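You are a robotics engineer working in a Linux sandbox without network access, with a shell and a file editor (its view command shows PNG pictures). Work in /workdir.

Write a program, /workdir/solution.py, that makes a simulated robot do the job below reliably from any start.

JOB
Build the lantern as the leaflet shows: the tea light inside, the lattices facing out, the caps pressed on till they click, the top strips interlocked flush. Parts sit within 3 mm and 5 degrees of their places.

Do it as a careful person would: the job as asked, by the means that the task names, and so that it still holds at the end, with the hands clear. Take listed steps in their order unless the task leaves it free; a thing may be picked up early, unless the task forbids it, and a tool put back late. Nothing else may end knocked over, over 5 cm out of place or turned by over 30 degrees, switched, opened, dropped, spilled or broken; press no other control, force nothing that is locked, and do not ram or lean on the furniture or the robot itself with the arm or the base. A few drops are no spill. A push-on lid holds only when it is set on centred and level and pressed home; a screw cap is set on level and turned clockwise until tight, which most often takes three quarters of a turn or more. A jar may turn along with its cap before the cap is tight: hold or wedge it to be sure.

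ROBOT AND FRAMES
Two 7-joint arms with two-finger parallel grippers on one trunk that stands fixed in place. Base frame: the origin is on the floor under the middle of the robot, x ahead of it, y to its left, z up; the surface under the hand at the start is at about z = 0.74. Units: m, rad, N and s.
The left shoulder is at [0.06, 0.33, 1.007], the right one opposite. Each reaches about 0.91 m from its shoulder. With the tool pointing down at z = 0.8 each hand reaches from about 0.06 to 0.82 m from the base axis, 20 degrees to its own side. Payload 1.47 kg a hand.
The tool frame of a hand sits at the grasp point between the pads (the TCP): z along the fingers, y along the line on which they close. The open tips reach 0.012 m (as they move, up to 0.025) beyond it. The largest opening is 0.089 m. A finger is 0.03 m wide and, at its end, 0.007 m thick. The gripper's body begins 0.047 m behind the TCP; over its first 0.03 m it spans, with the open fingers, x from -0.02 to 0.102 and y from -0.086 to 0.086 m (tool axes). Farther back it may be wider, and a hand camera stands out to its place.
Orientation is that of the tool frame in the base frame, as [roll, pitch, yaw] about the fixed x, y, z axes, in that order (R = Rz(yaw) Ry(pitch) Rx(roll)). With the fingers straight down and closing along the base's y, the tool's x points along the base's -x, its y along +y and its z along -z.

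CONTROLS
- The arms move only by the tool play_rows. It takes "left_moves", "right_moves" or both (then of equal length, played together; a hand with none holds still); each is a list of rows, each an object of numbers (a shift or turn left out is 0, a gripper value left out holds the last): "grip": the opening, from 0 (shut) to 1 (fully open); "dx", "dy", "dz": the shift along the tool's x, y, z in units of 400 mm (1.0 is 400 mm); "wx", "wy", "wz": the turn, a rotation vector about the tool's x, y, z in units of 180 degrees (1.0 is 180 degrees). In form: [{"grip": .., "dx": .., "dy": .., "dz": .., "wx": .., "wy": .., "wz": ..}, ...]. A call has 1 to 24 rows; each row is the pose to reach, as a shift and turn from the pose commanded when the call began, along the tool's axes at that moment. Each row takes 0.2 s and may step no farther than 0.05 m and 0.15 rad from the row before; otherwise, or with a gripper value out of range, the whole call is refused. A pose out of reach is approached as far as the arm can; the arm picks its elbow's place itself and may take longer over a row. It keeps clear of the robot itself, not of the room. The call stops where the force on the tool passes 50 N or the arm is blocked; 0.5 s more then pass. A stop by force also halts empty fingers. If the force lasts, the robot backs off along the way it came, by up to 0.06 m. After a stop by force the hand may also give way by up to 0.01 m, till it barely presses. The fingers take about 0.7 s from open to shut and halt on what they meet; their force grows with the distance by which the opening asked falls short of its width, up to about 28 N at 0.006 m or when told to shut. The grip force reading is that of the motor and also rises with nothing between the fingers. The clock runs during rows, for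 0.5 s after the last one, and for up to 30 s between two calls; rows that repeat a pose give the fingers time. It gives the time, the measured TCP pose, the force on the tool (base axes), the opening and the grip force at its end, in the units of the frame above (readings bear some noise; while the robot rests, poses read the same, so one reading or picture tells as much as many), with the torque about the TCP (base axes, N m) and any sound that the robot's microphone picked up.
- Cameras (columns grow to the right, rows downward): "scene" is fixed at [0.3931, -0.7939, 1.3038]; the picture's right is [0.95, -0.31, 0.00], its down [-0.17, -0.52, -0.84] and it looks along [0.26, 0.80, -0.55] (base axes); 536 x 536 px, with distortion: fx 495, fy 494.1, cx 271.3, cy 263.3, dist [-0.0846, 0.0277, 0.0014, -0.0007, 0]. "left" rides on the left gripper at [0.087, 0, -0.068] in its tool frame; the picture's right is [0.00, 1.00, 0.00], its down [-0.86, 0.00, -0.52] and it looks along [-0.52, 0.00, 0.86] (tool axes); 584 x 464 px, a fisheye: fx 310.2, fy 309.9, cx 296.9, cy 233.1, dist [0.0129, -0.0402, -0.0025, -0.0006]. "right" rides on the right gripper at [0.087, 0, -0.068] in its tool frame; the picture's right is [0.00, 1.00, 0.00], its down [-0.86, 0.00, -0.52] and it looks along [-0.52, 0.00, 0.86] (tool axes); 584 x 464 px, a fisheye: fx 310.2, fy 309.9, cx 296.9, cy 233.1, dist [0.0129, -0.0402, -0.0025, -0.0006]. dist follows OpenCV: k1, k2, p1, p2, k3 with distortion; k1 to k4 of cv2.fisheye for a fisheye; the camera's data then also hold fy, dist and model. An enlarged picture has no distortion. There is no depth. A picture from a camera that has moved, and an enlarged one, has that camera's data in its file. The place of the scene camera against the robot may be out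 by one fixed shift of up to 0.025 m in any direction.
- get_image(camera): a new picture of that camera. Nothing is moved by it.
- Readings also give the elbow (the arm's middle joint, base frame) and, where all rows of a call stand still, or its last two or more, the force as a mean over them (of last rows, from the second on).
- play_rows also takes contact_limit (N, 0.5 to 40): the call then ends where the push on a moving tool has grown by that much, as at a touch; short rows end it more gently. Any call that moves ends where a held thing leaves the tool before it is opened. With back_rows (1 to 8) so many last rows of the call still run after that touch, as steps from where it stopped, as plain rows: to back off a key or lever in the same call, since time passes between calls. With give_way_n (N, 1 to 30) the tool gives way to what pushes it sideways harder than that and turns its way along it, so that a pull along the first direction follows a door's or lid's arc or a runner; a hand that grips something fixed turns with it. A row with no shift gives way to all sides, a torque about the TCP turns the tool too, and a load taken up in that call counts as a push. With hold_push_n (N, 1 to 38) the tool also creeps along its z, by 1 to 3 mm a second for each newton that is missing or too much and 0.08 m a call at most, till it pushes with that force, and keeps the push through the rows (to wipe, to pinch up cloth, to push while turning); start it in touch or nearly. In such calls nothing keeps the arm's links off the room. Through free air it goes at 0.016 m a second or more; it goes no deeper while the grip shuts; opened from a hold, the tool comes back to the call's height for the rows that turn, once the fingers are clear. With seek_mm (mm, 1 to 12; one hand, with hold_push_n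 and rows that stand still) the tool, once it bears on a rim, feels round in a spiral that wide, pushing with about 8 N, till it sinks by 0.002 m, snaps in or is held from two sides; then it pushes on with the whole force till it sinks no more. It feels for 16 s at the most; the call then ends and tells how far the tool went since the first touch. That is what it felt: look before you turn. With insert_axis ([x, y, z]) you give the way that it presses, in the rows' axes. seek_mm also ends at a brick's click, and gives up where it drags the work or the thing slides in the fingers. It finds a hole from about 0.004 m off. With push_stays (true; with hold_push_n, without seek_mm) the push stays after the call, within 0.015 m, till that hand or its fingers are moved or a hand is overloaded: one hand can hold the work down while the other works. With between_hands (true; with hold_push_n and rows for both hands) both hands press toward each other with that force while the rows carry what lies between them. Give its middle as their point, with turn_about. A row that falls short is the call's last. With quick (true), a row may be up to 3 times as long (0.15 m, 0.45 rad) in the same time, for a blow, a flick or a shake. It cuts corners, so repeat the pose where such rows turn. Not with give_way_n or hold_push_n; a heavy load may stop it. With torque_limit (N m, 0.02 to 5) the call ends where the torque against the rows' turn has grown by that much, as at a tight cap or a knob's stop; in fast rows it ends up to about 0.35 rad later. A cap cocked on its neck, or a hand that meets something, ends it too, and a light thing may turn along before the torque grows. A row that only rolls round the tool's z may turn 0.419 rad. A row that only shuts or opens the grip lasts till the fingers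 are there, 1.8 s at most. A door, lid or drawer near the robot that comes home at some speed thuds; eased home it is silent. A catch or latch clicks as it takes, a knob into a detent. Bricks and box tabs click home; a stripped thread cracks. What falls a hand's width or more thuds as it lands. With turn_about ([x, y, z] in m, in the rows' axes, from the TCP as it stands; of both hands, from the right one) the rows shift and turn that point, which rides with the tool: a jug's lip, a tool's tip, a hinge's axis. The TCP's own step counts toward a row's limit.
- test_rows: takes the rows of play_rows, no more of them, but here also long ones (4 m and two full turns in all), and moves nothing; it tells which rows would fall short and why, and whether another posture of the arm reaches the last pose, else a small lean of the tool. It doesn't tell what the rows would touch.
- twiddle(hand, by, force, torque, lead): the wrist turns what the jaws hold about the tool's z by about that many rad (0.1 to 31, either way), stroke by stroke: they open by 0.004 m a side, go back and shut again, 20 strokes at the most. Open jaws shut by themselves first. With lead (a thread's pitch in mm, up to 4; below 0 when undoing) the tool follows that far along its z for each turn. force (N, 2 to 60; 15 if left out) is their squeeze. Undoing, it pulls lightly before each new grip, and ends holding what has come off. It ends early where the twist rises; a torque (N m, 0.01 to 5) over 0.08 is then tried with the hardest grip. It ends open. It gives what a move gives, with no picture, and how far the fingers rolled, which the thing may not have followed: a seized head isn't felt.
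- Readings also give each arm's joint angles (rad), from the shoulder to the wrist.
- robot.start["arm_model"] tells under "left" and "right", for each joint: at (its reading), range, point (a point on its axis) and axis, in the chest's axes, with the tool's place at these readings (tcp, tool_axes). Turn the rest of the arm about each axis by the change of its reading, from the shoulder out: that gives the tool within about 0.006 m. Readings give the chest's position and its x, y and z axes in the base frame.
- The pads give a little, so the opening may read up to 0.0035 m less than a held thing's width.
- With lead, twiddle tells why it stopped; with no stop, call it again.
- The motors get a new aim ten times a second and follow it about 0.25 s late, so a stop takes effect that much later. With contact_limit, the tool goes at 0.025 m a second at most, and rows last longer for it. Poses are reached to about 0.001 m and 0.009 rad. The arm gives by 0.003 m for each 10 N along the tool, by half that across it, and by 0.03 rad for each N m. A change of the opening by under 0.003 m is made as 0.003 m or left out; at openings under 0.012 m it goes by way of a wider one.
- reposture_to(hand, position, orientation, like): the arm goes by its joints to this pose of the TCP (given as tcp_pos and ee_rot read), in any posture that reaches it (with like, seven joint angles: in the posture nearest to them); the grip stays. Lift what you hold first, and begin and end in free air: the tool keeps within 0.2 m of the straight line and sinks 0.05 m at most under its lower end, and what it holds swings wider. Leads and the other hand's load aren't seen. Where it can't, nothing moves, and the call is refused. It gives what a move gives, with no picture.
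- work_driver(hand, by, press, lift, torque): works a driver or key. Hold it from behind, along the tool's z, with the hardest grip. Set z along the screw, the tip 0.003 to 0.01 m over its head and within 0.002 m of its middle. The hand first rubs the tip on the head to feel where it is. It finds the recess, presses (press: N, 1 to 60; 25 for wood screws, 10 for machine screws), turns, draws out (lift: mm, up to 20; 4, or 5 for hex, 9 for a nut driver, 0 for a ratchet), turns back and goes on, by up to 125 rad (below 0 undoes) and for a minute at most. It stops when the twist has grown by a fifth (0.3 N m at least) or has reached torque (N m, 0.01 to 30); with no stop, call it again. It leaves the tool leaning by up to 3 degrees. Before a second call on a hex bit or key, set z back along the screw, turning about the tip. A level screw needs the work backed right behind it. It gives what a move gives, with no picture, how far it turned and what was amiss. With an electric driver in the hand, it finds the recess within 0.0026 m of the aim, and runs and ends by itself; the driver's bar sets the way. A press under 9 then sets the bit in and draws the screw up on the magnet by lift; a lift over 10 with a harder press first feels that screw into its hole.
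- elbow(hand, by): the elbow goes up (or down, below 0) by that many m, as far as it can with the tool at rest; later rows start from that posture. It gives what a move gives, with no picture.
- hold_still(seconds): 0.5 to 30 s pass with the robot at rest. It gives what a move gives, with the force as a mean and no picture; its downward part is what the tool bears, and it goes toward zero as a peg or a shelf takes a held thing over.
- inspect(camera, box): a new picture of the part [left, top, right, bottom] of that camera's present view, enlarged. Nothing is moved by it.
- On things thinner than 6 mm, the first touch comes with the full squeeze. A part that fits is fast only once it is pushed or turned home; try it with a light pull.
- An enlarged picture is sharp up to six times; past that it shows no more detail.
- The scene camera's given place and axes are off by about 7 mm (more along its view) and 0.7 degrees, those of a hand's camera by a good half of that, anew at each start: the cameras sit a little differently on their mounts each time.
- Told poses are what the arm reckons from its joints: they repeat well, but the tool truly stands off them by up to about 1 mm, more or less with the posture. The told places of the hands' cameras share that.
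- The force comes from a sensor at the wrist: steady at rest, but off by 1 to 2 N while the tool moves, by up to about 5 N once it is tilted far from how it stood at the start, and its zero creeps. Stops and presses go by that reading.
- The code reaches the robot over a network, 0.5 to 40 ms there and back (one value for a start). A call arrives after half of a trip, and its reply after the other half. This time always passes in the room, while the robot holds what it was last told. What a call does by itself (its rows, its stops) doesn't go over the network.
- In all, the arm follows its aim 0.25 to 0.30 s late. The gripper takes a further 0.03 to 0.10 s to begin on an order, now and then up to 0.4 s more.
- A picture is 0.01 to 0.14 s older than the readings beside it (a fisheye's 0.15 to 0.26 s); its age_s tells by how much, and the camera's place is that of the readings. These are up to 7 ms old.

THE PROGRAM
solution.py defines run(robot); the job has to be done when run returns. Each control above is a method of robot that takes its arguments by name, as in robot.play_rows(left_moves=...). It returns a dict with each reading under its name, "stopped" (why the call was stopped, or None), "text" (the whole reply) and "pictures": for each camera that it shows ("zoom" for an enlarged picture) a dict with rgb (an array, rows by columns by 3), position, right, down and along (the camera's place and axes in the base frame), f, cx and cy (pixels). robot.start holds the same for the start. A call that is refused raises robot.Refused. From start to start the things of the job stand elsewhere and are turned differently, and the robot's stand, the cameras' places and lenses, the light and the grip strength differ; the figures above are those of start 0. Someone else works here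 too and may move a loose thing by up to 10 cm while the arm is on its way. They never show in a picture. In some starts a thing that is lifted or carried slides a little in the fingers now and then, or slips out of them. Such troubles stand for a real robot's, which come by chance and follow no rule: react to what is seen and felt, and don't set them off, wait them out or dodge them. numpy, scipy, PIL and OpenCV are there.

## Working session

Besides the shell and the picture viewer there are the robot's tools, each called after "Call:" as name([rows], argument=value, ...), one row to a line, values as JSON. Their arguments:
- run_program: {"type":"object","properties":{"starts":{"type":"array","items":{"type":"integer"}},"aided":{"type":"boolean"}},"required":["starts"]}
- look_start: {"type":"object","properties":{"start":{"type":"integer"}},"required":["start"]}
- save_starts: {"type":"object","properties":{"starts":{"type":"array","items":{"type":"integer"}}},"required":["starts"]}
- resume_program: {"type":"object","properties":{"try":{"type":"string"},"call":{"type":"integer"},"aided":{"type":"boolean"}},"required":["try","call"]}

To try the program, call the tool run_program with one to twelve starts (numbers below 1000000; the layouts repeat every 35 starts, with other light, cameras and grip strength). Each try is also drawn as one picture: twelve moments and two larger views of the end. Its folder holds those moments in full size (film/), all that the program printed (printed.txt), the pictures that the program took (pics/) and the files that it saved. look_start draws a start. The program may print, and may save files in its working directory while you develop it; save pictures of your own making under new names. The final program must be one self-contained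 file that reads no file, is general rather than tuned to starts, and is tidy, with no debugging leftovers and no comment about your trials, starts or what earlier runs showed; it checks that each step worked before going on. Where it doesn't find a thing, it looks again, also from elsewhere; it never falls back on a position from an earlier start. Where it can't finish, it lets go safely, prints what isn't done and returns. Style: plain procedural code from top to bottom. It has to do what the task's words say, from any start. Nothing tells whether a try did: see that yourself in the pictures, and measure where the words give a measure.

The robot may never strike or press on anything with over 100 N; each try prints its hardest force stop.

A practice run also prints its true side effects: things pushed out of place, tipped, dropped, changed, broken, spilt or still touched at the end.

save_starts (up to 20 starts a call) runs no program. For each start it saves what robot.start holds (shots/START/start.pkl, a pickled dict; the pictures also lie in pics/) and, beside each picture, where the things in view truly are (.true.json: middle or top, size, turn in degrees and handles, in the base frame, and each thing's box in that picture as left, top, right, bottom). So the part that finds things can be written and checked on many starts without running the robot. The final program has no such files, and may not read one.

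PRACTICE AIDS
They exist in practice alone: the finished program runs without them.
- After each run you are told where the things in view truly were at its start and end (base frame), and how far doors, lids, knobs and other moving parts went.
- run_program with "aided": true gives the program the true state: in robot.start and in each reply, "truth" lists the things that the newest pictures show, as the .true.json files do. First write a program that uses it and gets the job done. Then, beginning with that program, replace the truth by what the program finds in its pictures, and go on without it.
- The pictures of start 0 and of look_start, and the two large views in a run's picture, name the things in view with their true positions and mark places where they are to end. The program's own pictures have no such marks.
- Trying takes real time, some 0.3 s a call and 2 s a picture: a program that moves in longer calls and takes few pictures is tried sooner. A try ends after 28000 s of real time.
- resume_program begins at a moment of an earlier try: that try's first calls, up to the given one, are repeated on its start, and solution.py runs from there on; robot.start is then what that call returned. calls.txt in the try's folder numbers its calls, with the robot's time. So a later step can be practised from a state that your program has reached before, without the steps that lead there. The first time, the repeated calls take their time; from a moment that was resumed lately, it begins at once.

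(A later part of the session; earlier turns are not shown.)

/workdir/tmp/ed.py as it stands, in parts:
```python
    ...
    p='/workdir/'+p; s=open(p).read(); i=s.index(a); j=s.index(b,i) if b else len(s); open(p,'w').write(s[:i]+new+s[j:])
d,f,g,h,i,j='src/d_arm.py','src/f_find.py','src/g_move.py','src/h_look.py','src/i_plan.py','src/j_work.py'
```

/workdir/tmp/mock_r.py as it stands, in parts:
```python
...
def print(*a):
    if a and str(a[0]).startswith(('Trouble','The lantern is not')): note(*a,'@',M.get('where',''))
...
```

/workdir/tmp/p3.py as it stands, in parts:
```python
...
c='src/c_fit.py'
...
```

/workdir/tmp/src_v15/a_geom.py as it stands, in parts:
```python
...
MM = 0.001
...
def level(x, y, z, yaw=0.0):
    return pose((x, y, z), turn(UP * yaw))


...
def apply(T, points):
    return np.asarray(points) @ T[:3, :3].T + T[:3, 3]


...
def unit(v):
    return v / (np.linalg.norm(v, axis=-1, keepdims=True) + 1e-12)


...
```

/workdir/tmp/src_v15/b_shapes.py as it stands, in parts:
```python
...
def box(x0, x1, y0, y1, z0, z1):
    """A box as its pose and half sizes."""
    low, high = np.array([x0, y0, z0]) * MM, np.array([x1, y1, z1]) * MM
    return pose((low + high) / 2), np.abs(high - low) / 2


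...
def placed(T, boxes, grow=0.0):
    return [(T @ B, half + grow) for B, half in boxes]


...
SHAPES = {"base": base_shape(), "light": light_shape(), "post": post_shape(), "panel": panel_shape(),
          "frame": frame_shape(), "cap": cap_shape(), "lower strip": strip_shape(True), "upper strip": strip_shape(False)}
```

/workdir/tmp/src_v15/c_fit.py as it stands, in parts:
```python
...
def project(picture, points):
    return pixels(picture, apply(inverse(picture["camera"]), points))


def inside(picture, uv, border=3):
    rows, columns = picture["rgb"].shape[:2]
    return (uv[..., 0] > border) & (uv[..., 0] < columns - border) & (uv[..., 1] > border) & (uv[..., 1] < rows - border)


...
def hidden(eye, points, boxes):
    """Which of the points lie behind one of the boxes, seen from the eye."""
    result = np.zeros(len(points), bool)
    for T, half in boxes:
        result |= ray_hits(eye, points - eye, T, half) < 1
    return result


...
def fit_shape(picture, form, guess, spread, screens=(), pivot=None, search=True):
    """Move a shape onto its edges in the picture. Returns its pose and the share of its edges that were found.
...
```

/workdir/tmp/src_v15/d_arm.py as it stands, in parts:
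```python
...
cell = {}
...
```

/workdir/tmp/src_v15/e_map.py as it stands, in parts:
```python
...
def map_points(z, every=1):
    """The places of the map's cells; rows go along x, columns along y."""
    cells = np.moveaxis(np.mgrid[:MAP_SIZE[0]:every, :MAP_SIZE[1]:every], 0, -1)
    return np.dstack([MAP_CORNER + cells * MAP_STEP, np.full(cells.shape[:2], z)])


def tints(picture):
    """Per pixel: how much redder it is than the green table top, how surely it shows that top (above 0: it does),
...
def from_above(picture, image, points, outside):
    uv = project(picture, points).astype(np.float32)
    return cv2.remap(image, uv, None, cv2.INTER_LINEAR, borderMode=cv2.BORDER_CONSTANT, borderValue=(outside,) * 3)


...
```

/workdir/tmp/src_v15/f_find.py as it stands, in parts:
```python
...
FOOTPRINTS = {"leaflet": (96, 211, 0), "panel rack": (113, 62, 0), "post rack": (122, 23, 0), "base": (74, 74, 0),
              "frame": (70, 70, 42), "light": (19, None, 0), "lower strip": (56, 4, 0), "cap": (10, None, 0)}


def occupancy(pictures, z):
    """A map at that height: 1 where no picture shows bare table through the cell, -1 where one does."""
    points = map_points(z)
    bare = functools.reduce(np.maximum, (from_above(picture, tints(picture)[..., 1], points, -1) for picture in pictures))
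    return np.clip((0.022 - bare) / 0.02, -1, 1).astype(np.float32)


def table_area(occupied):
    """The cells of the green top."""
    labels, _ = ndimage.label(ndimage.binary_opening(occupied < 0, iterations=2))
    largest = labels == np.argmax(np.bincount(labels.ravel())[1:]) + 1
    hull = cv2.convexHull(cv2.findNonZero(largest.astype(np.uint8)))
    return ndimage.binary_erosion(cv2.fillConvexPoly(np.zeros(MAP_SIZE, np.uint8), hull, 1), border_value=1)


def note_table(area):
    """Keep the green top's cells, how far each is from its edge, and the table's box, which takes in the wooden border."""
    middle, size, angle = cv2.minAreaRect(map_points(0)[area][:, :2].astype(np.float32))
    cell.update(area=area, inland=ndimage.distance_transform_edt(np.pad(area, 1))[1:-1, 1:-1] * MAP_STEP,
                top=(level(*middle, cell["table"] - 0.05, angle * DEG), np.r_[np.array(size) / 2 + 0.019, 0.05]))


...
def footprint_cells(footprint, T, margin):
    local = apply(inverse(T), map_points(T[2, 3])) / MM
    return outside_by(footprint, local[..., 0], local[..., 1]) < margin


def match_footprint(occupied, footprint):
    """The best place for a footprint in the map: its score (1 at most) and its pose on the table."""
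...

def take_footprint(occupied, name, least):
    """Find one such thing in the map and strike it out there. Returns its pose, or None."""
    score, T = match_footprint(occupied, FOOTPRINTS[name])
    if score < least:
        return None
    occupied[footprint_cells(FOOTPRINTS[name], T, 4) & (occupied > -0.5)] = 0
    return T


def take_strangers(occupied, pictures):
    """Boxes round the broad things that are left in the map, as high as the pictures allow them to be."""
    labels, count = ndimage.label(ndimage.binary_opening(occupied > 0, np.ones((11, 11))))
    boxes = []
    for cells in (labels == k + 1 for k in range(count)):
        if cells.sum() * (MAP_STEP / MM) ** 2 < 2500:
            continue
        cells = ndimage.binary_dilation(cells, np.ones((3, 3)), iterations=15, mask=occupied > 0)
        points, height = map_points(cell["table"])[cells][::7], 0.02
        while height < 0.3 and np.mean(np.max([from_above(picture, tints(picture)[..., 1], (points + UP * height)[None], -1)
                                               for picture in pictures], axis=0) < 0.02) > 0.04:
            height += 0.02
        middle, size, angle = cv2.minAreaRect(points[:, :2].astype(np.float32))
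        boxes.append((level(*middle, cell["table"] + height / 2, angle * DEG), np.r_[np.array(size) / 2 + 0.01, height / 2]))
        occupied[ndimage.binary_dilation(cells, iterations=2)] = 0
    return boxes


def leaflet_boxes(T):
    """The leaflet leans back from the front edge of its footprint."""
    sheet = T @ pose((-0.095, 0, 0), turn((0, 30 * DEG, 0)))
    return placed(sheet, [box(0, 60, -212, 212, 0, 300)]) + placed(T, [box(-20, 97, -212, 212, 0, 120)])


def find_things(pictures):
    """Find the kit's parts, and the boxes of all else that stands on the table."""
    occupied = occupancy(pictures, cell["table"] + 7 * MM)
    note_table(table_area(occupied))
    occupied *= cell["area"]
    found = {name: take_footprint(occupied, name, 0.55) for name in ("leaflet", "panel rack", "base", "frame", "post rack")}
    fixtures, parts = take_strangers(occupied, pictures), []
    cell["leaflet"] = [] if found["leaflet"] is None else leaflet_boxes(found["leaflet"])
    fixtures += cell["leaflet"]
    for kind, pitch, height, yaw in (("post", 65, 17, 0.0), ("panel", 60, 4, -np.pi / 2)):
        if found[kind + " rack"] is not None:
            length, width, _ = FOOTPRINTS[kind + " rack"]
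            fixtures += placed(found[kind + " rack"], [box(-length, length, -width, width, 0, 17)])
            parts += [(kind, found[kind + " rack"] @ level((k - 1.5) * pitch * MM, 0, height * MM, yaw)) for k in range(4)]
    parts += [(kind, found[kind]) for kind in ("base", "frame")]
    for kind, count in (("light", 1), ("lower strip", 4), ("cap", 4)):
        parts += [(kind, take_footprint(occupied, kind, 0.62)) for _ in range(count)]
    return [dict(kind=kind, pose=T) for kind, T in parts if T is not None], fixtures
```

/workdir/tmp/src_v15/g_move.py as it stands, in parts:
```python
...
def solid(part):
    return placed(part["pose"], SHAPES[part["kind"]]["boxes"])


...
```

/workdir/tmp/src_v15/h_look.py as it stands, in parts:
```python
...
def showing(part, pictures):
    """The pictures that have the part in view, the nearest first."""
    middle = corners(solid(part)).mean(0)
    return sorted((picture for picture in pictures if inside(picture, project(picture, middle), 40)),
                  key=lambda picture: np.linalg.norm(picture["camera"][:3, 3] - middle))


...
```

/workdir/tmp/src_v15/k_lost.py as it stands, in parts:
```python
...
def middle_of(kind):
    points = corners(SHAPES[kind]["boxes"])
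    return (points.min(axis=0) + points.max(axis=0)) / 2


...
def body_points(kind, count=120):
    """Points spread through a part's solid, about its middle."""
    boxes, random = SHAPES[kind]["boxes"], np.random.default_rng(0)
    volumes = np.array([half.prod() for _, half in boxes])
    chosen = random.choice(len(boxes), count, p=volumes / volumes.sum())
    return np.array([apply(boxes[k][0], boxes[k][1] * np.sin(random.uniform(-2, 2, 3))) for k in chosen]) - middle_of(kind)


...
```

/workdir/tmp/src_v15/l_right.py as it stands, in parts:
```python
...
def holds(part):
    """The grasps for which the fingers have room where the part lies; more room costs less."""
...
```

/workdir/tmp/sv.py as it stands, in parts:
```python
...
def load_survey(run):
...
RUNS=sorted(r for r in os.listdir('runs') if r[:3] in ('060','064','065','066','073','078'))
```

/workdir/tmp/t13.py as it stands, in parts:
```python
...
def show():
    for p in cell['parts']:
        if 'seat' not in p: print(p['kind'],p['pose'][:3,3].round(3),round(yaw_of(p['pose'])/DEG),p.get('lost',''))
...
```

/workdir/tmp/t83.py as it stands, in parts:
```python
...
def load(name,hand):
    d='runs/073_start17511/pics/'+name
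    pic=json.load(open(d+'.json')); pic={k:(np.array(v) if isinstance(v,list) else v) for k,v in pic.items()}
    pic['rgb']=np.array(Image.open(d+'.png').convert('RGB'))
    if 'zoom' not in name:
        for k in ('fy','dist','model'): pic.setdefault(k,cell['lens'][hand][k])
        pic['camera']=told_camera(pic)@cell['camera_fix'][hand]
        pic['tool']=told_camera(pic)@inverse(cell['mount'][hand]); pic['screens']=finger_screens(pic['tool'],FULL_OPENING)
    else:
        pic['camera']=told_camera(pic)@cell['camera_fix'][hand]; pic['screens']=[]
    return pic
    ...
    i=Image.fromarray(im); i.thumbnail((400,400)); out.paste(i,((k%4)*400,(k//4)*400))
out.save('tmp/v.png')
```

```bash
cd /workdir && python - <<'E'
p='src/f_find.py'; s=open(p).read()
old=s[s.index('def take_footprint('):s.index('def take_strangers(')]
new='''def strike_out(occupied, name, T):
    occupied[footprint_cells(FOOTPRINTS[name], T, 4) & (occupied > -0.5)] = 0


def take_footprint(occupied, name, least):
    """Find one such thing in the map and strike it out there. Returns its pose, or None."""
    score, T = match_footprint(occupied, FOOTPRINTS[name])
    if score < least:
        return None
    strike_out(occupied, name, T)
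    return T


def parts_at(name, T):
    """The kit's parts that go with a footprint at T: the thing itself, or what a rack holds."""
    if name not in RACKS:
        return [dict(kind=name, pose=T)]
    kind, pitch, height, yaw = RACKS[name]
    return [dict(kind=kind, pose=T @ level((k - 1.5) * pitch * MM, 0, height * MM, yaw)) for k in range(4)]


def seen_through(part, pictures):
    """The share of a part's solid through which two pictures or more show the bare table."""
    points = apply(part["pose"], body_points(part["kind"]) + middle_of(part["kind"]))[None]
    bare = np.array([from_above(picture, tints(picture)[..., 1], points, -1)[0] for picture in pictures]) > 0.03
    return (bare.sum(axis=0) >= 2).mean()


def take_own(occupied, name, pictures):
    """Like take_footprint(), but other things may have much the same footprint: it is the one whose parts the pictures show."""
    rest = occupied.copy()
    for _ in range(4):
        T = take_footprint(rest, name, 0.5)
        if T is None or np.mean([seen_through(part, pictures) for part in parts_at(name, T)]) < 0.25:
            break
    else:
        return None
    if T is not None:
        strike_out(occupied, name, T)
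    return T


'''
s=s.replace(old,new)
s=s.replace('''"cap": (10, None, 0)}
''','''"cap": (10, None, 0)}
# What the racks hold, how far apart and how high (mm), and how it is turned.
RACKS = {"post rack": ("post", 65, 17, 0.0), "panel rack": ("panel", 60, 4, -np.pi / 2)}
''')
open(p,'w').write(s)
E
cat > tmp/t86.py <<'E'
exec(open('tmp/sv.py').read())
import time
k=int(sys.argv[1])
for run in (sys.argv[2:] or RUNS[::-1][k::2]):
    pictures=load_survey(run)
    occ=occupancy(pictures,cell['table']+7*MM); note_table(table_area(occ)); occ*=cell['area']
    line='%s L%d'%(run[:3]+run[9:],int(run.split('start')[1])%35)
    take_footprint(occ,'leaflet',0.55)
    for name in ("panel rack", "base", "frame", "post rack"):
        rest=occ.copy(); c=[]
        for _ in range(3):
            s,T=match_footprint(rest,FOOTPRINTS[name]); strike_out(rest,name,T)
            c.append((s,np.mean([seen_through(p,pictures) for p in parts_at(name,T)]),T))
        strike_out(occ,name,max(c,key=lambda x:x[0]-x[1])[2])
        line+=' | %s '%name[:2]+' '.join('%.2f/%.2f'%x[:2] for x in c)
    print(line,flush=True)
E
export OMP_NUM_THREADS=1 OPENBLAS_NUM_THREADS=1
(timeout 570 python tmp/t86.py 0 > tmp/a.txt 2>&1 & timeout 570 python tmp/t86.py 1 > tmp/b.txt 2>&1; wait); cat tmp/a.txt tmp/b.txt | sort | cut -c1-220
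```

```text
060525019 L19 | pa 0.87/0.01 0.60/0.07 0.47/0.64 | ba 0.87/0.04 0.67/0.50 0.59/0.08 | fr 0.78/0.03 0.40/0.07 0.32/0.03 | po 0.92/0.02 0.82/0.26 0.47/0.13
060875022 L22 | pa 0.87/0.01 0.59/0.07 0.48/0.65 | ba 0.89/0.03 0.67/0.57 0.60/0.12 | fr 0.82/0.04 0.41/0.08 0.36/0.04 | po 0.94/0.04 0.81/0.26 0.47/0.15
060875024 L24 | pa 0.91/0.03 0.72/0.13 0.60/0.11 | ba 0.91/0.06 0.64/0.41 0.54/0.51 | fr 0.77/0.05 0.34/0.09 0.32/0.06 | po 0.96/0.03 0.77/0.58 0.50/0.00
060875025 L25 | pa 0.93/0.01 0.60/0.02 0.47/0.65 | ba 0.92/0.05 0.66/0.53 0.60/0.11 | fr 0.85/0.06 0.41/0.07 0.37/0.06 | po 0.93/0.05 0.83/0.40 0.47/0.12
060875026 L26 | pa 0.93/0.01 0.71/0.17 0.59/0.07 | ba 0.95/0.06 0.66/0.47 0.53/0.44 | fr 0.85/0.05 0.37/0.02 0.37/0.02 | po 0.94/0.04 0.72/0.65 0.50/0.00
060875027 L27 | pa 0.78/0.01 0.60/0.07 0.57/0.01 | ba 0.85/0.02 0.67/0.49 0.59/0.48 | fr 0.79/0.03 0.34/0.03 0.34/0.03 | po 0.94/0.05 0.79/0.47 0.52/0.00
060875028 L28 | pa 0.90/0.01 0.60/0.05 0.47/0.64 | ba 0.87/0.05 0.66/0.62 0.59/0.18 | fr 0.85/0.05 0.40/0.08 0.38/0.05 | po 0.88/0.01 0.82/0.20 0.47/0.11
060875029 L29 | pa 0.86/0.01 0.60/0.06 0.47/0.66 | ba 0.85/0.07 0.66/0.50 0.59/0.09 | fr 0.82/0.06 0.40/0.07 0.35/0.06 | po 0.92/0.03 0.83/0.36 0.47/0.10
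060875030 L30 | pa 0.90/0.01 0.55/0.03 0.47/0.66 | ba 0.88/0.04 0.66/0.58 0.54/0.57 | fr 0.86/0.07 0.37/0.07 0.37/0.07 | po 0.90/0.03 0.68/0.20 0.47/0.09
060875031 L31 | pa 0.88/0.01 0.60/0.06 0.47/0.74 | ba 0.90/0.05 0.66/0.58 0.60/0.10 | fr 0.83/0.04 0.41/0.06 0.36/0.04 | po 0.91/0.04 0.81/0.38 0.47/0.13
060875032 L32 | pa 0.79/0.03 0.60/0.08 0.48/0.47 | ba 0.77/0.03 0.65/0.47 0.59/0.17 | fr 0.80/0.05 0.40/0.11 0.34/0.05 | po 0.93/0.02 0.80/0.22 0.47/0.11
060875033 L33 | pa 0.82/0.01 0.61/0.10 0.57/0.09 | ba 0.91/0.03 0.67/0.53 0.60/0.53 | fr 0.81/0.03 0.36/0.03 0.36/0.03 | po 0.88/0.06 0.81/0.33 0.53/0.00
064875022 L22 | pa 0.85/0.01 0.59/0.07 0.48/0.65 | ba 0.89/0.03 0.67/0.56 0.60/0.10 | fr 0.83/0.04 0.41/0.07 0.36/0.04 | po 0.94/0.04 0.80/0.26 0.47/0.16
064910002 L2 | pa 0.88/0.01 0.60/0.08 0.58/0.01 | ba 0.90/0.07 0.66/0.41 0.59/0.47 | fr 0.79/0.04 0.34/0.04 0.33/0.05 | po 0.96/0.03 0.80/0.48 0.53/0.00
064910003 L3 | pa 0.89/0.03 0.55/0.04 0.47/0.52 | ba 0.90/0.06 0.67/0.50 0.57/0.55 | fr 0.79/0.07 0.34/0.07 0.34/0.07 | po 0.89/0.02 0.69/0.18 0.47/0.11
064910004 L4 | pa 0.91/0.00 0.59/0.09 0.47/0.73 | ba 0.90/0.07 0.64/0.57 0.51/0.12 | fr 0.87/0.10 0.40/0.10 0.40/0.10 | po 0.94/0.03 0.78/0.40 0.48/0.16
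064910005 L5 | pa 0.88/0.01 0.59/0.06 0.46/0.71 | ba 0.87/0.08 0.67/0.57 0.60/0.11 | fr 0.82/0.08 0.41/0.07 0.36/0.07 | po 0.93/0.04 0.81/0.24 0.47/0.14
064910007 L7 | pa 0.86/0.01 0.60/0.07 0.47/0.75 | ba 0.89/0.03 0.66/0.55 0.51/0.11 | fr 0.84/0.03 0.37/0.03 0.37/0.03 | po 0.93/0.02 0.82/0.36 0.48/0.16
064910011 L11 | pa 0.82/0.03 0.60/0.10 0.46/0.61 | ba 0.92/0.05 0.61/0.42 0.51/0.10 | fr 0.74/0.03 0.34/0.04 0.30/0.05 | po 0.94/0.03 0.82/0.53 0.47/0.11
064910013 L13 | pa 0.88/0.00 0.60/0.07 0.46/0.73 | ba 0.86/0.03 0.66/0.65 0.51/0.07 | fr 0.85/0.04 0.38/0.04 0.38/0.04 | po 0.91/0.03 0.80/0.45 0.47/0.10
064910014 L14 | pa 0.92/0.01 0.60/0.09 0.48/0.59 | ba 0.91/0.04 0.63/0.53 0.60/0.09 | fr 0.82/0.05 0.41/0.07 0.36/0.06 | po 0.94/0.02 0.81/0.23 0.47/0.15
064910019 L19 | pa 0.89/0.01 0.60/0.06 0.48/0.64 | ba 0.85/0.04 0.66/0.53 0.59/0.18 | fr 0.81/0.04 0.40/0.07 0.35/0.07 | po 0.92/0.01 0.82/0.36 0.47/0.11
064910022 L22 | pa 0.92/0.01 0.60/0.05 0.48/0.66 | ba 0.93/0.04 0.66/0.63 0.60/0.11 | fr 0.84/0.05 0.41/0.07 0.38/0.05 | po 0.93/0.01 0.83/0.24 0.47/0.11
064910034 L34 | pa 0.86/0.01 0.59/0.03 0.46/0.71 | ba 0.90/0.03 0.67/0.58 0.51/0.12 | fr 0.82/0.03 0.37/0.03 0.37/0.03 | po 0.91/0.02 0.84/0.43 0.48/0.12
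065945000 L0 | pa 0.94/0.01 0.60/0.07 0.46/0.65 | ba 0.95/0.07 0.65/0.58 0.60/0.09 | fr 0.87/0.05 0.41/0.07 0.39/0.05 | po 0.95/0.03 0.82/0.20 0.47/0.14
065945001 L1 | pa 0.83/0.01 0.60/0.03 0.56/0.15 | ba 0.80/0.03 0.66/0.45 0.61/0.48 | fr 0.80/0.03 0.35/0.03 0.35/0.03 | po 0.91/0.04 0.82/0.36 0.52/0.00
065945006 L6 | pa 0.85/0.00 0.60/0.01 0.47/0.70 | ba 0.89/0.06 0.66/0.55 0.51/0.12 | fr 0.84/0.05 0.38/0.05 0.38/0.05 | po 0.90/0.06 0.82/0.41 0.48/0.13
065945008 L8 | pa 0.95/0.02 0.55/0.04 0.47/0.55 | ba 0.95/0.05 0.65/0.62 0.58/0.54 | fr 0.86/0.08 0.39/0.08 0.39/0.08 | po 0.93/0.03 0.68/0.28 0.47/0.11
065945009 L9 | pa 0.90/0.01 0.54/0.06 0.47/0.71 | ba 0.84/0.03 0.67/0.62 0.54/0.59 | fr 0.82/0.03 0.36/0.03 0.36/0.03 | po 0.92/0.02 0.69/0.18 0.47/0.11
065945010 L10 | pa 0.93/0.01 0.60/0.05 0.47/0.76 | ba 0.90/0.08 0.66/0.61 0.59/0.12 | fr 0.84/0.05 0.40/0.06 0.37/0.05 | po 0.92/0.02 0.83/0.30 0.47/0.14
065945012 L12 | pa 0.86/0.01 0.60/0.07 0.57/0.02 | ba 0.90/0.03 0.63/0.44 0.58/0.49 | fr 0.77/0.03 0.34/0.04 0.33/0.07 | po 0.94/0.03 0.79/0.56 0.52/0.00
065945015 L15 | pa 0.87/0.01 0.60/0.09 0.47/0.75 | ba 0.85/0.03 0.67/0.47 0.59/0.08 | fr 0.78/0.05 0.39/0.07 0.33/0.05 | po 0.91/0.05 0.71/0.16 0.47/0.12
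065945016 L16 | pa 0.83/0.00 0.60/0.02 0.56/0.00 | ba 0.91/0.07 0.66/0.49 0.60/0.47 | fr 0.84/0.03 0.37/0.03 0.37/0.03 | po 0.95/0.03 0.80/0.46 0.53/0.00
065945017 L17 | pa 0.84/0.01 0.60/0.10 0.58/0.00 | ba 0.86/0.04 0.68/0.53 0.57/0.48 | fr 0.80/0.03 0.35/0.03 0.35/0.03 | po 0.95/0.04 0.80/0.48 0.52/0.00
065945020 L20 | pa 0.88/0.01 0.59/0.08 0.58/0.00 | ba 0.92/0.13 0.65/0.52 0.59/0.47 | fr 0.84/0.06 0.37/0.06 0.37/0.06 | po 0.95/0.06 0.80/0.50 0.53/0.00
065945021 L21 | pa 0.94/0.00 0.54/0.04 0.47/0.51 | ba 0.91/0.03 0.66/0.60 0.54/0.57 | fr 0.85/0.05 0.38/0.05 0.38/0.05 | po 0.91/0.03 0.70/0.18 0.48/0.12
066945001 L1 | pa 0.84/0.01 0.60/0.03 0.56/0.15 | ba 0.81/0.04 0.67/0.47 0.61/0.48 | fr 0.80/0.04 0.35/0.03 0.34/0.03 | po 0.90/0.02 0.82/0.37 0.52/0.00
066980001 L1 | pa 0.91/0.02 0.59/0.06 0.56/0.21 | ba 0.86/0.04 0.65/0.53 0.60/0.47 | fr 0.86/0.04 0.38/0.04 0.38/0.04 | po 0.96/0.03 0.76/0.54 0.52/0.00
066980003 L3 | pa 0.91/0.02 0.53/0.08 0.47/0.76 | ba 0.86/0.04 0.67/0.57 0.56/0.60 | fr 0.82/0.07 0.35/0.07 0.35/0.07 | po 0.93/0.01 0.66/0.16 0.47/0.10
066980018 L18 | pa 0.88/0.01 0.60/0.05 0.56/0.23 | ba 0.88/0.03 0.66/0.45 0.61/0.49 | fr 0.83/0.05 0.37/0.05 0.37/0.05 | po 0.95/0.04 0.79/0.51 0.52/0.00
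066980023 L23 | pa 0.88/0.02 0.74/0.24 0.60/0.05 | ba 0.89/0.15 0.67/0.48 0.57/0.50 | fr 0.82/0.04 0.36/0.04 0.36/0.04 | po 0.95/0.03 0.80/0.57 0.51/0.00
066980024 L24 | pa 0.91/0.02 0.72/0.16 0.60/0.06 | ba 0.92/0.05 0.65/0.38 0.53/0.48 | fr 0.74/0.03 0.34/0.09 0.30/0.01 | po 0.94/0.02 0.77/0.65 0.51/0.00
066980025 L25 | pa 0.90/0.01 0.59/0.01 0.47/0.64 | ba 0.92/0.08 0.67/0.47 0.59/0.13 | fr 0.84/0.03 0.40/0.07 0.37/0.03 | po 0.90/0.04 0.84/0.39 0.47/0.13
066980026 L26 | pa 0.89/0.00 0.73/0.13 0.60/0.06 | ba 0.93/0.04 0.67/0.49 0.55/0.42 | fr 0.85/0.05 0.37/0.05 0.37/0.05 | po 0.93/0.05 0.77/0.53 0.51/0.00
066980028 L28 | pa 0.95/0.03 0.60/0.07 0.46/0.71 | ba 0.92/0.07 0.66/0.61 0.60/0.09 | fr 0.86/0.03 0.40/0.07 0.39/0.03 | po 0.92/0.01 0.80/0.21 0.47/0.12
066980031 L31 | pa 0.92/0.01 0.60/0.07 0.47/0.73 | ba 0.88/0.05 0.65/0.57 0.59/0.11 | fr 0.85/0.02 0.40/0.07 0.38/0.02 | po 0.92/0.01 0.82/0.36 0.47/0.11
066980032 L32 | pa 0.79/0.03 0.60/0.07 0.47/0.64 | ba 0.81/0.09 0.64/0.45 0.60/0.10 | fr 0.80/0.03 0.41/0.07 0.34/0.05 | po 0.93/0.03 0.80/0.28 0.47/0.12
066980034 L34 | pa 0.85/0.01 0.59/0.03 0.47/0.73 | ba 0.86/0.04 0.66/0.62 0.51/0.09 | fr 0.85/0.03 0.38/0.02 0.38/0.02 | po 0.88/0.04 0.84/0.45 0.48/0.14
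07317502 L2 | pa 0.84/0.02 0.60/0.06 0.57/0.00 | ba 0.89/0.05 0.66/0.39 0.59/0.49 | fr 0.76/0.04 0.34/0.03 0.31/0.04 | po 0.93/0.04 0.80/0.45 0.53/0.00
07317504 L4 | pa 0.86/0.01 0.59/0.06 0.47/0.63 | ba 0.90/0.08 0.67/0.60 0.51/0.10 | fr 0.83/0.07 0.37/0.06 0.37/0.06 | po 0.94/0.04 0.77/0.36 0.46/0.13
07317505 L5 | pa 0.90/0.02 0.60/0.06 0.46/0.71 | ba 0.86/0.03 0.66/0.60 0.59/0.12 | fr 0.85/0.05 0.40/0.07 0.38/0.05 | po 0.92/0.01 0.83/0.25 0.47/0.14
07317511 L11 | pa 0.85/0.01 0.60/0.06 0.46/0.61 | ba 0.91/0.05 0.62/0.41 0.51/0.12 | fr 0.74/0.03 0.34/0.03 0.30/0.06 | po 0.94/0.03 0.83/0.32 0.47/0.13
07317513 L13 | pa 0.89/0.01 0.60/0.06 0.46/0.68 | ba 0.86/0.03 0.66/0.57 0.51/0.10 | fr 0.84/0.06 0.38/0.06 0.38/0.06 | po 0.88/0.03 0.82/0.49 0.48/0.14
07317516 L16 | pa 0.88/0.00 0.59/0.05 0.57/0.15 | ba 0.93/0.05 0.66/0.48 0.62/0.48 | fr 0.84/0.05 0.37/0.05 0.37/0.05 | po 0.95/0.03 0.79/0.40 0.53/0.00
07317521 L21 | pa 0.95/0.01 0.54/0.05 0.47/0.52 | ba 0.94/0.08 0.67/0.60 0.55/0.57 | fr 0.84/0.07 0.36/0.07 0.36/0.07 | po 0.92/0.01 0.70/0.20 0.47/0.10
07317523 L23 | pa 0.91/0.00 0.73/0.24 0.59/0.04 | ba 0.87/0.03 0.67/0.44 0.56/0.49 | fr 0.82/0.03 0.36/0.03 0.36/0.03 | po 0.91/0.04 0.80/0.59 0.51/0.00
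07317525 L25 | pa 0.92/0.01 0.60/0.02 0.47/0.63 | ba 0.90/0.05 0.67/0.50 0.59/0.12 | fr 0.82/0.05 0.40/0.08 0.36/0.05 | po 0.90/0.03 0.83/0.37 0.47/0.14
07317526 L26 | pa 0.90/0.01 0.73/0.18 0.60/0.09 | ba 0.91/0.04 0.66/0.50 0.55/0.43 | fr 0.84/0.06 0.37/0.04 0.37/0.04 | po 0.96/0.03 0.77/0.66 0.51/0.00
07317531 L31 | pa 0.92/0.01 0.60/0.07 0.47/0.72 | ba 0.86/0.06 0.65/0.59 0.59/0.11 | fr 0.87/0.03 0.39/0.07 0.39/0.03 | po 0.91/0.03 0.80/0.19 0.47/0.14
07317534 L34 | pa 0.63/0.00 0.59/0.03 0.47/0.63 | ba 0.78/0.00 0.69/0.28 0.51/0.12 | fr 0.61/0.00 0.34/0.07 0.27/0.47 | po 0.89/0.01 0.83/0.48 0.48/0.12
07852500 L0 | pa 0.92/0.01 0.60/0.10 0.46/0.71 | ba 0.93/0.03 0.67/0.48 0.60/0.09 | fr 0.83/0.02 0.41/0.07 0.37/0.02 | po 0.92/0.01 0.83/0.23 0.47/0.12
07852501 L1 | pa 0.87/0.01 0.60/0.04 0.56/0.24 | ba 0.80/0.04 0.66/0.47 0.61/0.45 | fr 0.83/0.05 0.36/0.05 0.36/0.05 | po 0.91/0.04 0.82/0.44 0.52/0.00
07852503 L3 | pa 0.94/0.04 0.54/0.07 0.46/0.73 | ba 0.94/0.06 0.66/0.58 0.56/0.55 | fr 0.83/0.07 0.35/0.07 0.35/0.07 | po 0.93/0.01 0.66/0.15 0.47/0.10
07852506 L6 | pa 0.79/0.00 0.60/0.02 0.47/0.64 | ba 0.85/0.03 0.68/0.49 0.50/0.10 | fr 0.78/0.01 0.33/0.01 0.33/0.01 | po 0.84/0.46 0.81/0.06 0.48/0.12
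07852507 L7 | pa 0.88/0.01 0.60/0.09 0.47/0.76 | ba 0.88/0.03 0.66/0.57 0.51/0.12 | fr 0.84/0.03 0.38/0.03 0.38/0.03 | po 0.92/0.02 0.80/0.35 0.47/0.13
07852508 L8 | pa 0.91/0.01 0.53/0.05 0.47/0.62 | ba 0.87/0.02 0.67/0.62 0.57/0.60 | fr 0.84/0.06 0.37/0.06 0.37/0.06 | po 0.91/0.02 0.68/0.31 0.47/0.12
07852509 L9 | pa 0.89/0.01 0.54/0.05 0.47/0.71 | ba 0.86/0.03 0.67/0.62 0.54/0.58 | fr 0.83/0.04 0.36/0.01 0.36/0.01 | po 0.92/0.02 0.67/0.15 0.47/0.12
07852510 L10 | pa 0.91/0.01 0.60/0.06 0.47/0.66 | ba 0.90/0.05 0.66/0.57 0.60/0.10 | fr 0.84/0.07 0.40/0.07 0.38/0.07 | po 0.91/0.04 0.81/0.24 0.47/0.10
07852512 L12 | pa 0.87/0.01 0.60/0.12 0.57/0.00 | ba 0.94/0.06 0.63/0.48 0.60/0.49 | fr 0.80/0.07 0.34/0.06 0.34/0.07 | po 0.94/0.04 0.80/0.58 0.52/0.00
07852514 L14 | pa 0.90/0.01 0.60/0.05 0.49/0.58 | ba 0.84/0.04 0.64/0.50 0.59/0.07 | fr 0.81/0.03 0.40/0.06 0.35/0.03 | po 0.89/0.02 0.81/0.32 0.48/0.12
07852515 L15 | pa 0.92/0.06 0.60/0.07 0.46/0.65 | ba 0.88/0.04 0.66/0.53 0.59/0.09 | fr 0.81/0.09 0.40/0.06 0.35/0.09 | po 0.89/0.04 0.73/0.15 0.48/0.13
07852517 L17 | pa 0.85/0.01 0.60/0.10 0.58/0.00 | ba 0.88/0.04 0.66/0.57 0.60/0.50 | fr 0.83/0.07 0.37/0.07 0.37/0.07 | po 0.93/0.05 0.79/0.55 0.53/0.00
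```

```bash
cd /workdir && cat > tmp/t87.py <<'E'
exec(open('tmp/sv.py').read())
import time
k=int(sys.argv[1])
def edges_seen(parts,pictures):
    m=[]
    for part in parts:
        for picture in showing(part,pictures)[:3]:
            screens=picture['screens']+[B for o in parts if o is not part for B in solid(o)]
            m.append(fit_shape(picture,SHAPES[part['kind']],part['pose'],(2,2,0.5,0.2,0.2,1.5),screens,search=False)[1])
    return np.mean(m or [0])
R=['073_start17534','078_start52506','066_start980023','066_start980024','066_start980026','073_start17502','060_start875032','060_start875027','078_start52501','064_start910011','066_start980034','060_start875028','078_start52514','073_start17511','065_start945020','078_start52515']
for run in R[k::2]:
    pictures=load_survey(run)
    occ=occupancy(pictures,cell['table']+7*MM); note_table(table_area(occ)); occ*=cell['area']
    if run==R[0]:
        a=Image.fromarray(((occ[::-1,::-1]+1)*127).astype(np.uint8)).resize((1200,675)).convert('RGB'); o=Image.new('RGB',(1200,1139)); o.paste(a,(0,0)); o.paste(Image.fromarray(pictures[11]['rgb']),(0,675)); o.paste(Image.fromarray(pictures[4]['rgb']),(600,675)); o.save('tmp/v.png')
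    line='%s L%d'%(run[:3]+run[9:],int(run.split('start')[1])%35)
    take_footprint(occ,'leaflet',0.55); t=time.time()
    for name in ("panel rack", "base", "frame", "post rack"):
        rest=occ.copy(); c=[]
        for _ in range(3):
            s,T=match_footprint(rest,FOOTPRINTS[name]); strike_out(rest,name,T)
            c.append((s,edges_seen(parts_at(name,T),pictures),T))
        strike_out(occ,name,max(c,key=lambda x:x[0]+x[1])[2])
        line+=' | %s '%name[:2]+' '.join('%.2f/%.2f'%x[:2] for x in c)
    print(line,round(time.time()-t,1),flush=True)
E
export OMP_NUM_THREADS=1 OPENBLAS_NUM_THREADS=1
(timeout 570 python tmp/t87.py 0 > tmp/a.txt 2>&1 & timeout 570 python tmp/t87.py 1 > tmp/b.txt 2>&1; wait); cat tmp/a.txt tmp/b.txt | sort | cut -c1-220
```

```text
060875027 L27 | pa 0.78/0.93 0.60/0.43 0.57/0.32 | ba 0.85/0.92 0.67/0.51 0.59/0.42 | fr 0.79/0.98 0.34/0.98 0.34/0.98 | po 0.94/0.81 0.79/0.35 0.52/0.46 8.4
060875028 L28 | pa 0.90/0.97 0.60/0.37 0.47/0.39 | ba 0.87/0.97 0.66/0.55 0.59/0.49 | fr 0.85/0.98 0.40/0.44 0.38/0.98 | po 0.88/0.80 0.82/0.35 0.47/0.26 8.2
060875032 L32 | pa 0.79/0.97 0.60/0.36 0.48/0.54 | ba 0.77/0.94 0.65/0.53 0.59/0.49 | fr 0.80/0.98 0.40/0.43 0.34/0.98 | po 0.93/0.83 0.80/0.43 0.47/0.29 8.2
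064910011 L11 | pa 0.82/0.96 0.60/0.39 0.46/0.41 | ba 0.92/0.99 0.61/0.54 0.51/0.50 | fr 0.74/0.97 0.34/0.48 0.30/0.97 | po 0.94/0.83 0.82/0.35 0.47/0.29 8.2
065945020 L20 | pa 0.88/0.93 0.59/0.39 0.58/0.30 | ba 0.92/0.97 0.65/0.60 0.59/0.40 | fr 0.84/0.97 0.37/0.97 0.37/0.97 | po 0.95/0.81 0.80/0.35 0.53/0.42 8.0
066980023 L23 | pa 0.88/0.91 0.74/0.28 0.60/0.37 | ba 0.89/0.98 0.67/0.59 0.57/0.36 | fr 0.82/0.98 0.36/0.98 0.36/0.98 | po 0.95/0.84 0.80/0.30 0.51/0.38 8.4
066980024 L24 | pa 0.91/0.95 0.72/0.24 0.60/0.38 | ba 0.92/0.97 0.65/0.61 0.53/0.29 | fr 0.74/0.97 0.34/0.43 0.30/0.39 | po 0.94/0.81 0.77/0.28 0.51/0.40 8.5
066980026 L26 | pa 0.89/0.95 0.73/0.20 0.60/0.39 | ba 0.93/0.97 0.67/0.64 0.55/0.32 | fr 0.85/0.98 0.37/0.98 0.37/0.98 | po 0.93/0.81 0.77/0.33 0.51/0.43 8.3
066980034 L34 | pa 0.85/0.96 0.59/0.44 0.47/0.30 | ba 0.86/0.99 0.66/0.59 0.51/0.53 | fr 0.85/0.98 0.38/0.98 0.38/0.98 | po 0.88/0.83 0.84/0.34 0.48/0.19 7.9
07317502 L2 | pa 0.84/0.94 0.60/0.42 0.57/0.31 | ba 0.89/0.95 0.66/0.56 0.59/0.42 | fr 0.76/0.95 0.34/0.50 0.31/0.95 | po 0.93/0.81 0.80/0.34 0.53/0.43 8.2
07317511 L11 | pa 0.85/0.94 0.60/0.35 0.46/0.48 | ba 0.91/0.99 0.62/0.49 0.51/0.49 | fr 0.74/0.97 0.34/0.44 0.30/0.97 | po 0.94/0.80 0.83/0.35 0.47/0.27 8.4
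07317534 L34 | pa 0.63/0.95 0.59/0.43 0.47/0.31 | ba 0.78/0.98 0.69/0.58 0.51/0.52 | fr 0.61/0.98 0.34/0.50 0.27/0.41 | po 0.89/0.83 0.83/0.30 0.48/0.21 8.5
07852501 L1 | pa 0.87/0.92 0.60/0.37 0.56/0.25 | ba 0.80/0.98 0.66/0.60 0.61/0.38 | fr 0.83/0.98 0.36/0.98 0.36/0.98 | po 0.91/0.85 0.82/0.32 0.52/0.44 8.3
07852506 L6 | pa 0.79/0.90 0.60/0.43 0.47/0.27 | ba 0.85/0.97 0.68/0.49 0.50/0.51 | fr 0.78/0.97 0.33/0.97 0.33/0.97 | po 0.84/0.35 0.81/0.82 0.48/0.25 8.6
07852514 L14 | pa 0.90/0.95 0.60/0.38 0.49/0.40 | ba 0.84/0.98 0.64/0.51 0.59/0.51 | fr 0.81/0.98 0.40/0.47 0.35/0.98 | po 0.89/0.81 0.81/0.36 0.48/0.23 8.0
07852515 L15 | pa 0.92/0.96 0.60/0.35 0.46/0.47 | ba 0.88/0.97 0.66/0.47 0.59/0.50 | fr 0.81/0.98 0.40/0.47 0.35/0.98 | po 0.89/0.80 0.73/0.40 0.48/0.22 8.1
```

View /workdir/tmp/v.png

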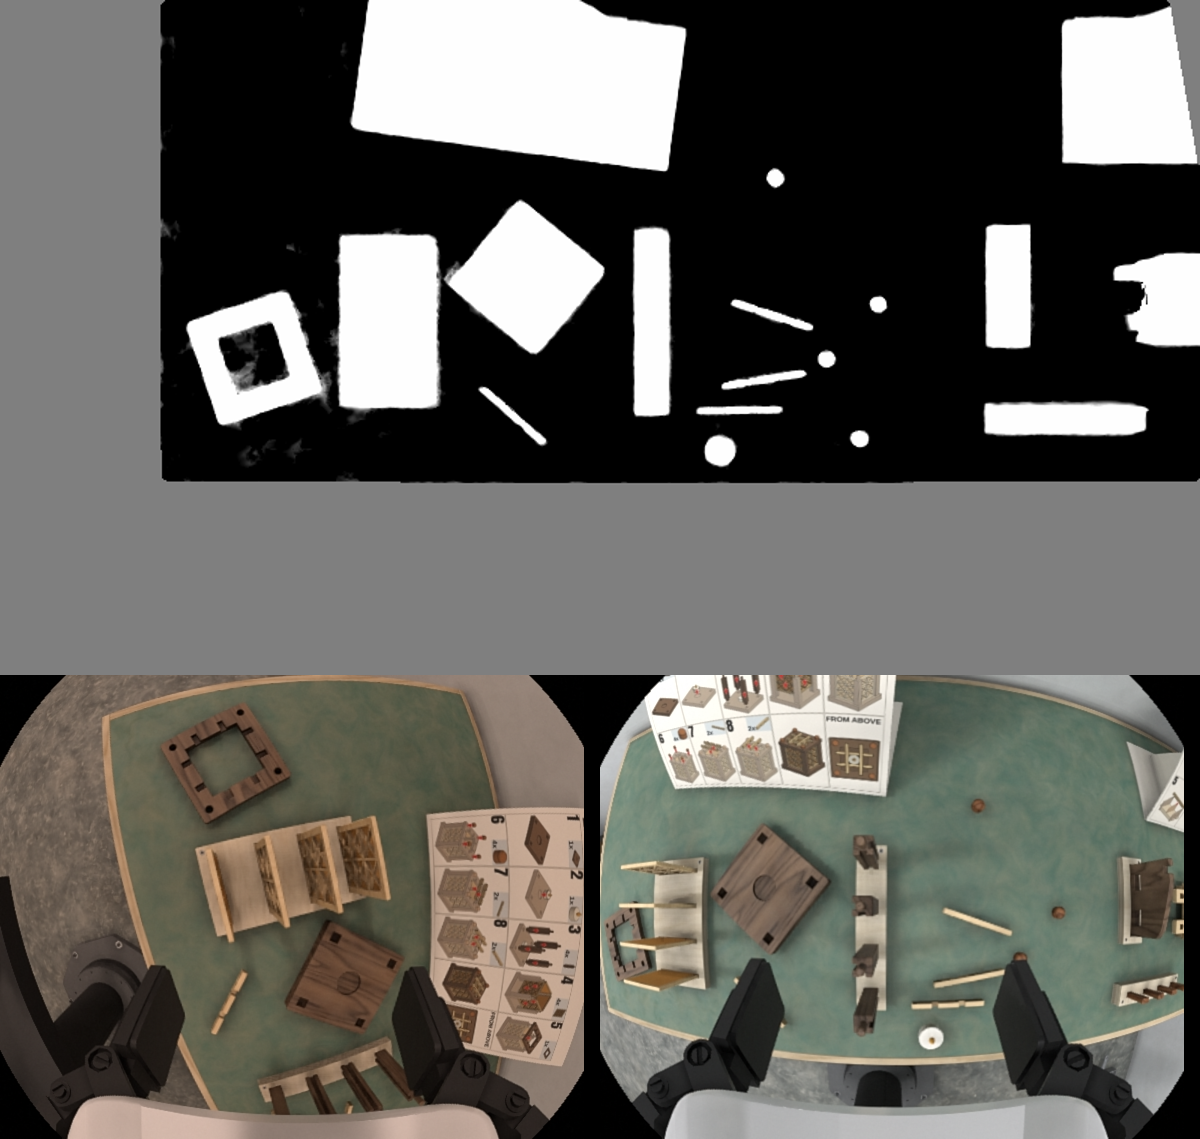

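```bash
cd /workdir && cp tmp/src_v15/f_find.py src/f_find.py && python - <<'E'
p='src/f_find.py'; s=open(p).read()
old=s[s.index('def take_footprint('):s.index('def take_strangers(')]
new='''def strike_out(occupied, name, T):
    occupied[footprint_cells(FOOTPRINTS[name], T, 4) & (occupied > -0.5)] = 0


def take_footprint(occupied, name, least):
    """Find one such thing in the map and strike it out there. Returns its pose, or None."""
    score, T = match_footprint(occupied, FOOTPRINTS[name])
    if score < least:
        return None
    strike_out(occupied, name, T)
    return T


def parts_at(name, T):
    """The kit's parts that go with a footprint at T: the thing itself, or what a rack holds."""
    if name not in RACKS:
        return [dict(kind=name, pose=T)]
    kind, pitch, height, yaw = RACKS[name]
    return [dict(kind=kind, pose=T @ level((k - 1.5) * pitch * MM, 0, height * MM, yaw)) for k in range(4)]


def edges_shown(parts, pictures):
    """The share of the parts' edges that the nearest pictures show."""
    matches = [fit_shape(picture, SHAPES[part["kind"]], part["pose"], (2, 2, 0.5, 0.2, 0.2, 1.5),
                         picture["screens"] + [B for other in parts if other is not part for B in solid(other)], search=False)[1]
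               for part in parts for picture in showing(part, pictures)[:3]]
    return np.mean(matches or [0])


def take_own(occupied, name, pictures):
    """Like take_footprint(); but as other things may have much the same footprint, the parts' edges decide."""
    rest = occupied.copy()
    places = [T for T in (take_footprint(rest, name, 0.45) for _ in range(3)) if T is not None]
    matches = [edges_shown(parts_at(name, T), pictures) for T in places]
    if max(matches, default=0) < 0.62:
        return None
    strike_out(occupied, name, places[np.argmax(matches)])
    return places[np.argmax(matches)]


'''
s=s.replace(old,new)
s=s.replace('''"cap": (10, None, 0)}
''','''"cap": (10, None, 0)}
# What a rack holds, how far apart and how high (mm), and how that is turned.
RACKS = {"post rack": ("post", 65, 17, 0.0), "panel rack": ("panel", 60, 4, -np.pi / 2)}
''')
old=s[s.index('    found = {name: take_footprint'):]
new='''    leaflet = take_footprint(occupied, "leaflet", 0.55)
    cell["leaflet"] = [] if leaflet is None else leaflet_boxes(leaflet)
    racks, parts = [], []
    for name in ("panel rack", "base", "frame", "post rack"):
        T = take_own(occupied, name, pictures)
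        if T is not None:
            length, width, _ = FOOTPRINTS[name]
            racks += placed(T, [box(-length, length, -width, width, 0, 17)]) * (name in RACKS)
            parts += parts_at(name, T)
    fixtures = take_strangers(occupied, pictures) + cell["leaflet"] + racks
    for kind, count in (("light", 1), ("lower strip", 4), ("cap", 4)):
        parts += [dict(kind=kind, pose=T) for T in (take_footprint(occupied, kind, 0.62) for _ in range(count)) if T is not None]
    return parts, fixtures
'''
s=s.replace(old,new)
open(p,'w').write(s)
E
cat > tmp/t88.py <<'E'
exec(open('tmp/sv.py').read())
k=int(sys.argv[1])
def raw(picture):
    image = cv2.GaussianBlur(picture["rgb"].astype(np.float32), (0, 0), 0.8); logs = np.log(image + 8)
    return logs[..., 0] - logs[..., 1], logs[..., 2] - logs[..., 1], logs[..., 1], (image[..., 1] > 36) & (image[..., 0] < 245)
for run in RUNS[k::2]:
    pictures=load_survey(run)
    occ=occupancy(pictures,cell['table']+7*MM); area=table_area(occ)
    free=ndimage.binary_erosion(area&(occ<0.5),iterations=25)
    pts=map_points(cell['table'])[free][::20]
    line=run[:3]+run[9:]
    for own in (pictures[:8],pictures[8:]):
        rows=[]
        for p in own:
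            red,blue,bright,lit=raw(p); uv=project(p,pts); ok=inside(p,uv)&(unit(p['camera'][:3,3]-pts)[:,2]>0.7)&~hidden(p['camera'][:3,3],pts,p['screens']); c,r=uv[ok].astype(int).T
            if len(c)<30: continue
            green = lit & (red < -0.04) & (blue < -0.03) & (red + blue < -0.15)
            rows.append((np.median(red[r,c]),np.median(blue[r,c]),np.median(bright[r,c]),np.median(red[green])-np.median(red[r,c]),np.median(blue[green])-np.median(blue[r,c]),green.mean()))
        line+=' | '+' '.join('%5.2f'%x for x in np.median(rows,axis=0))
    print(line,flush=True)
E
export OMP_NUM_THREADS=1 OPENBLAS_NUM_THREADS=1
(timeout 570 python tmp/t88.py 0 > tmp/a.txt 2>&1 & timeout 570 python tmp/t88.py 1 > tmp/b.txt 2>&1; wait); cat tmp/a.txt tmp/b.txt | awk -F'|' '{print $1,$2; print $1,$3}' | sort -k2,2gr | awk 'NR<=14 || NR>138'; echo; cat tmp/a.txt tmp/b.txt | awk -F'|' '{print $1,$2; print $1,$3}' | sort -k3,3gr | awk 'NR<=8 || NR>140'
```

```text
07317534   -0.01 -0.22  4.58 -0.04  0.01  0.02
07852506   -0.03 -0.20  4.79 -0.02  0.00  0.11 
07852517   -0.09 -0.16  4.78  0.00  0.00  0.29
07317521   -0.11 -0.18  4.77  0.01 -0.00  0.25
064910007   -0.12 -0.13  4.84  0.00  0.00  0.28
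064910013   -0.12 -0.15  4.80  0.01 -0.00  0.28
064910014   -0.12 -0.17  4.72  0.01  0.00  0.44 
064910019   -0.12 -0.18  4.79  0.00  0.00  0.29
065945017   -0.12 -0.14  4.75  0.00  0.00  0.30
07317525   -0.12 -0.13  4.84  0.00 -0.00  0.24
07852510   -0.12 -0.16  4.89  0.01  0.00  0.38 
060875027   -0.13 -0.14  4.84  0.01  0.00  0.30
060875028   -0.13 -0.12  4.72  0.01  0.00  0.33 
064910011   -0.13 -0.13  4.73  0.01  0.00  0.28
060525019   -0.21 -0.09  4.86  0.01  0.00  0.43 
060875029   -0.21 -0.08  4.81  0.01  0.00  0.28
07317523   -0.21 -0.09  4.78  0.01  0.00  0.37 
066980026   -0.22 -0.06  4.80  0.01  0.00  0.41 
066980003   -0.24 -0.07  4.93  0.00  0.00  0.41 
07317516   -0.24 -0.07  4.85  0.01  0.00  0.28

065945012   -0.20 -0.04  4.80  0.01 -0.00  0.17
066980026   -0.22 -0.06  4.80  0.01  0.00  0.41 
060525019   -0.21 -0.07  4.83  0.01  0.00  0.29
066980003   -0.24 -0.07  4.93  0.00  0.00  0.41 
066980034   -0.17 -0.07  4.85  0.01  0.00  0.35 
07317516   -0.24 -0.07  4.85  0.01  0.00  0.28
060875029   -0.21 -0.08  4.81  0.01  0.00  0.28
065945009   -0.19 -0.08  5.06  0.01  0.00  0.38 
064910019   -0.12 -0.18  4.79  0.00  0.00  0.29
07317521   -0.11 -0.18  4.77  0.01 -0.00  0.25
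07852506   -0.03 -0.20  4.79 -0.02  0.00  0.11 
07317534   -0.01 -0.22  4.58 -0.04  0.01  0.02
```

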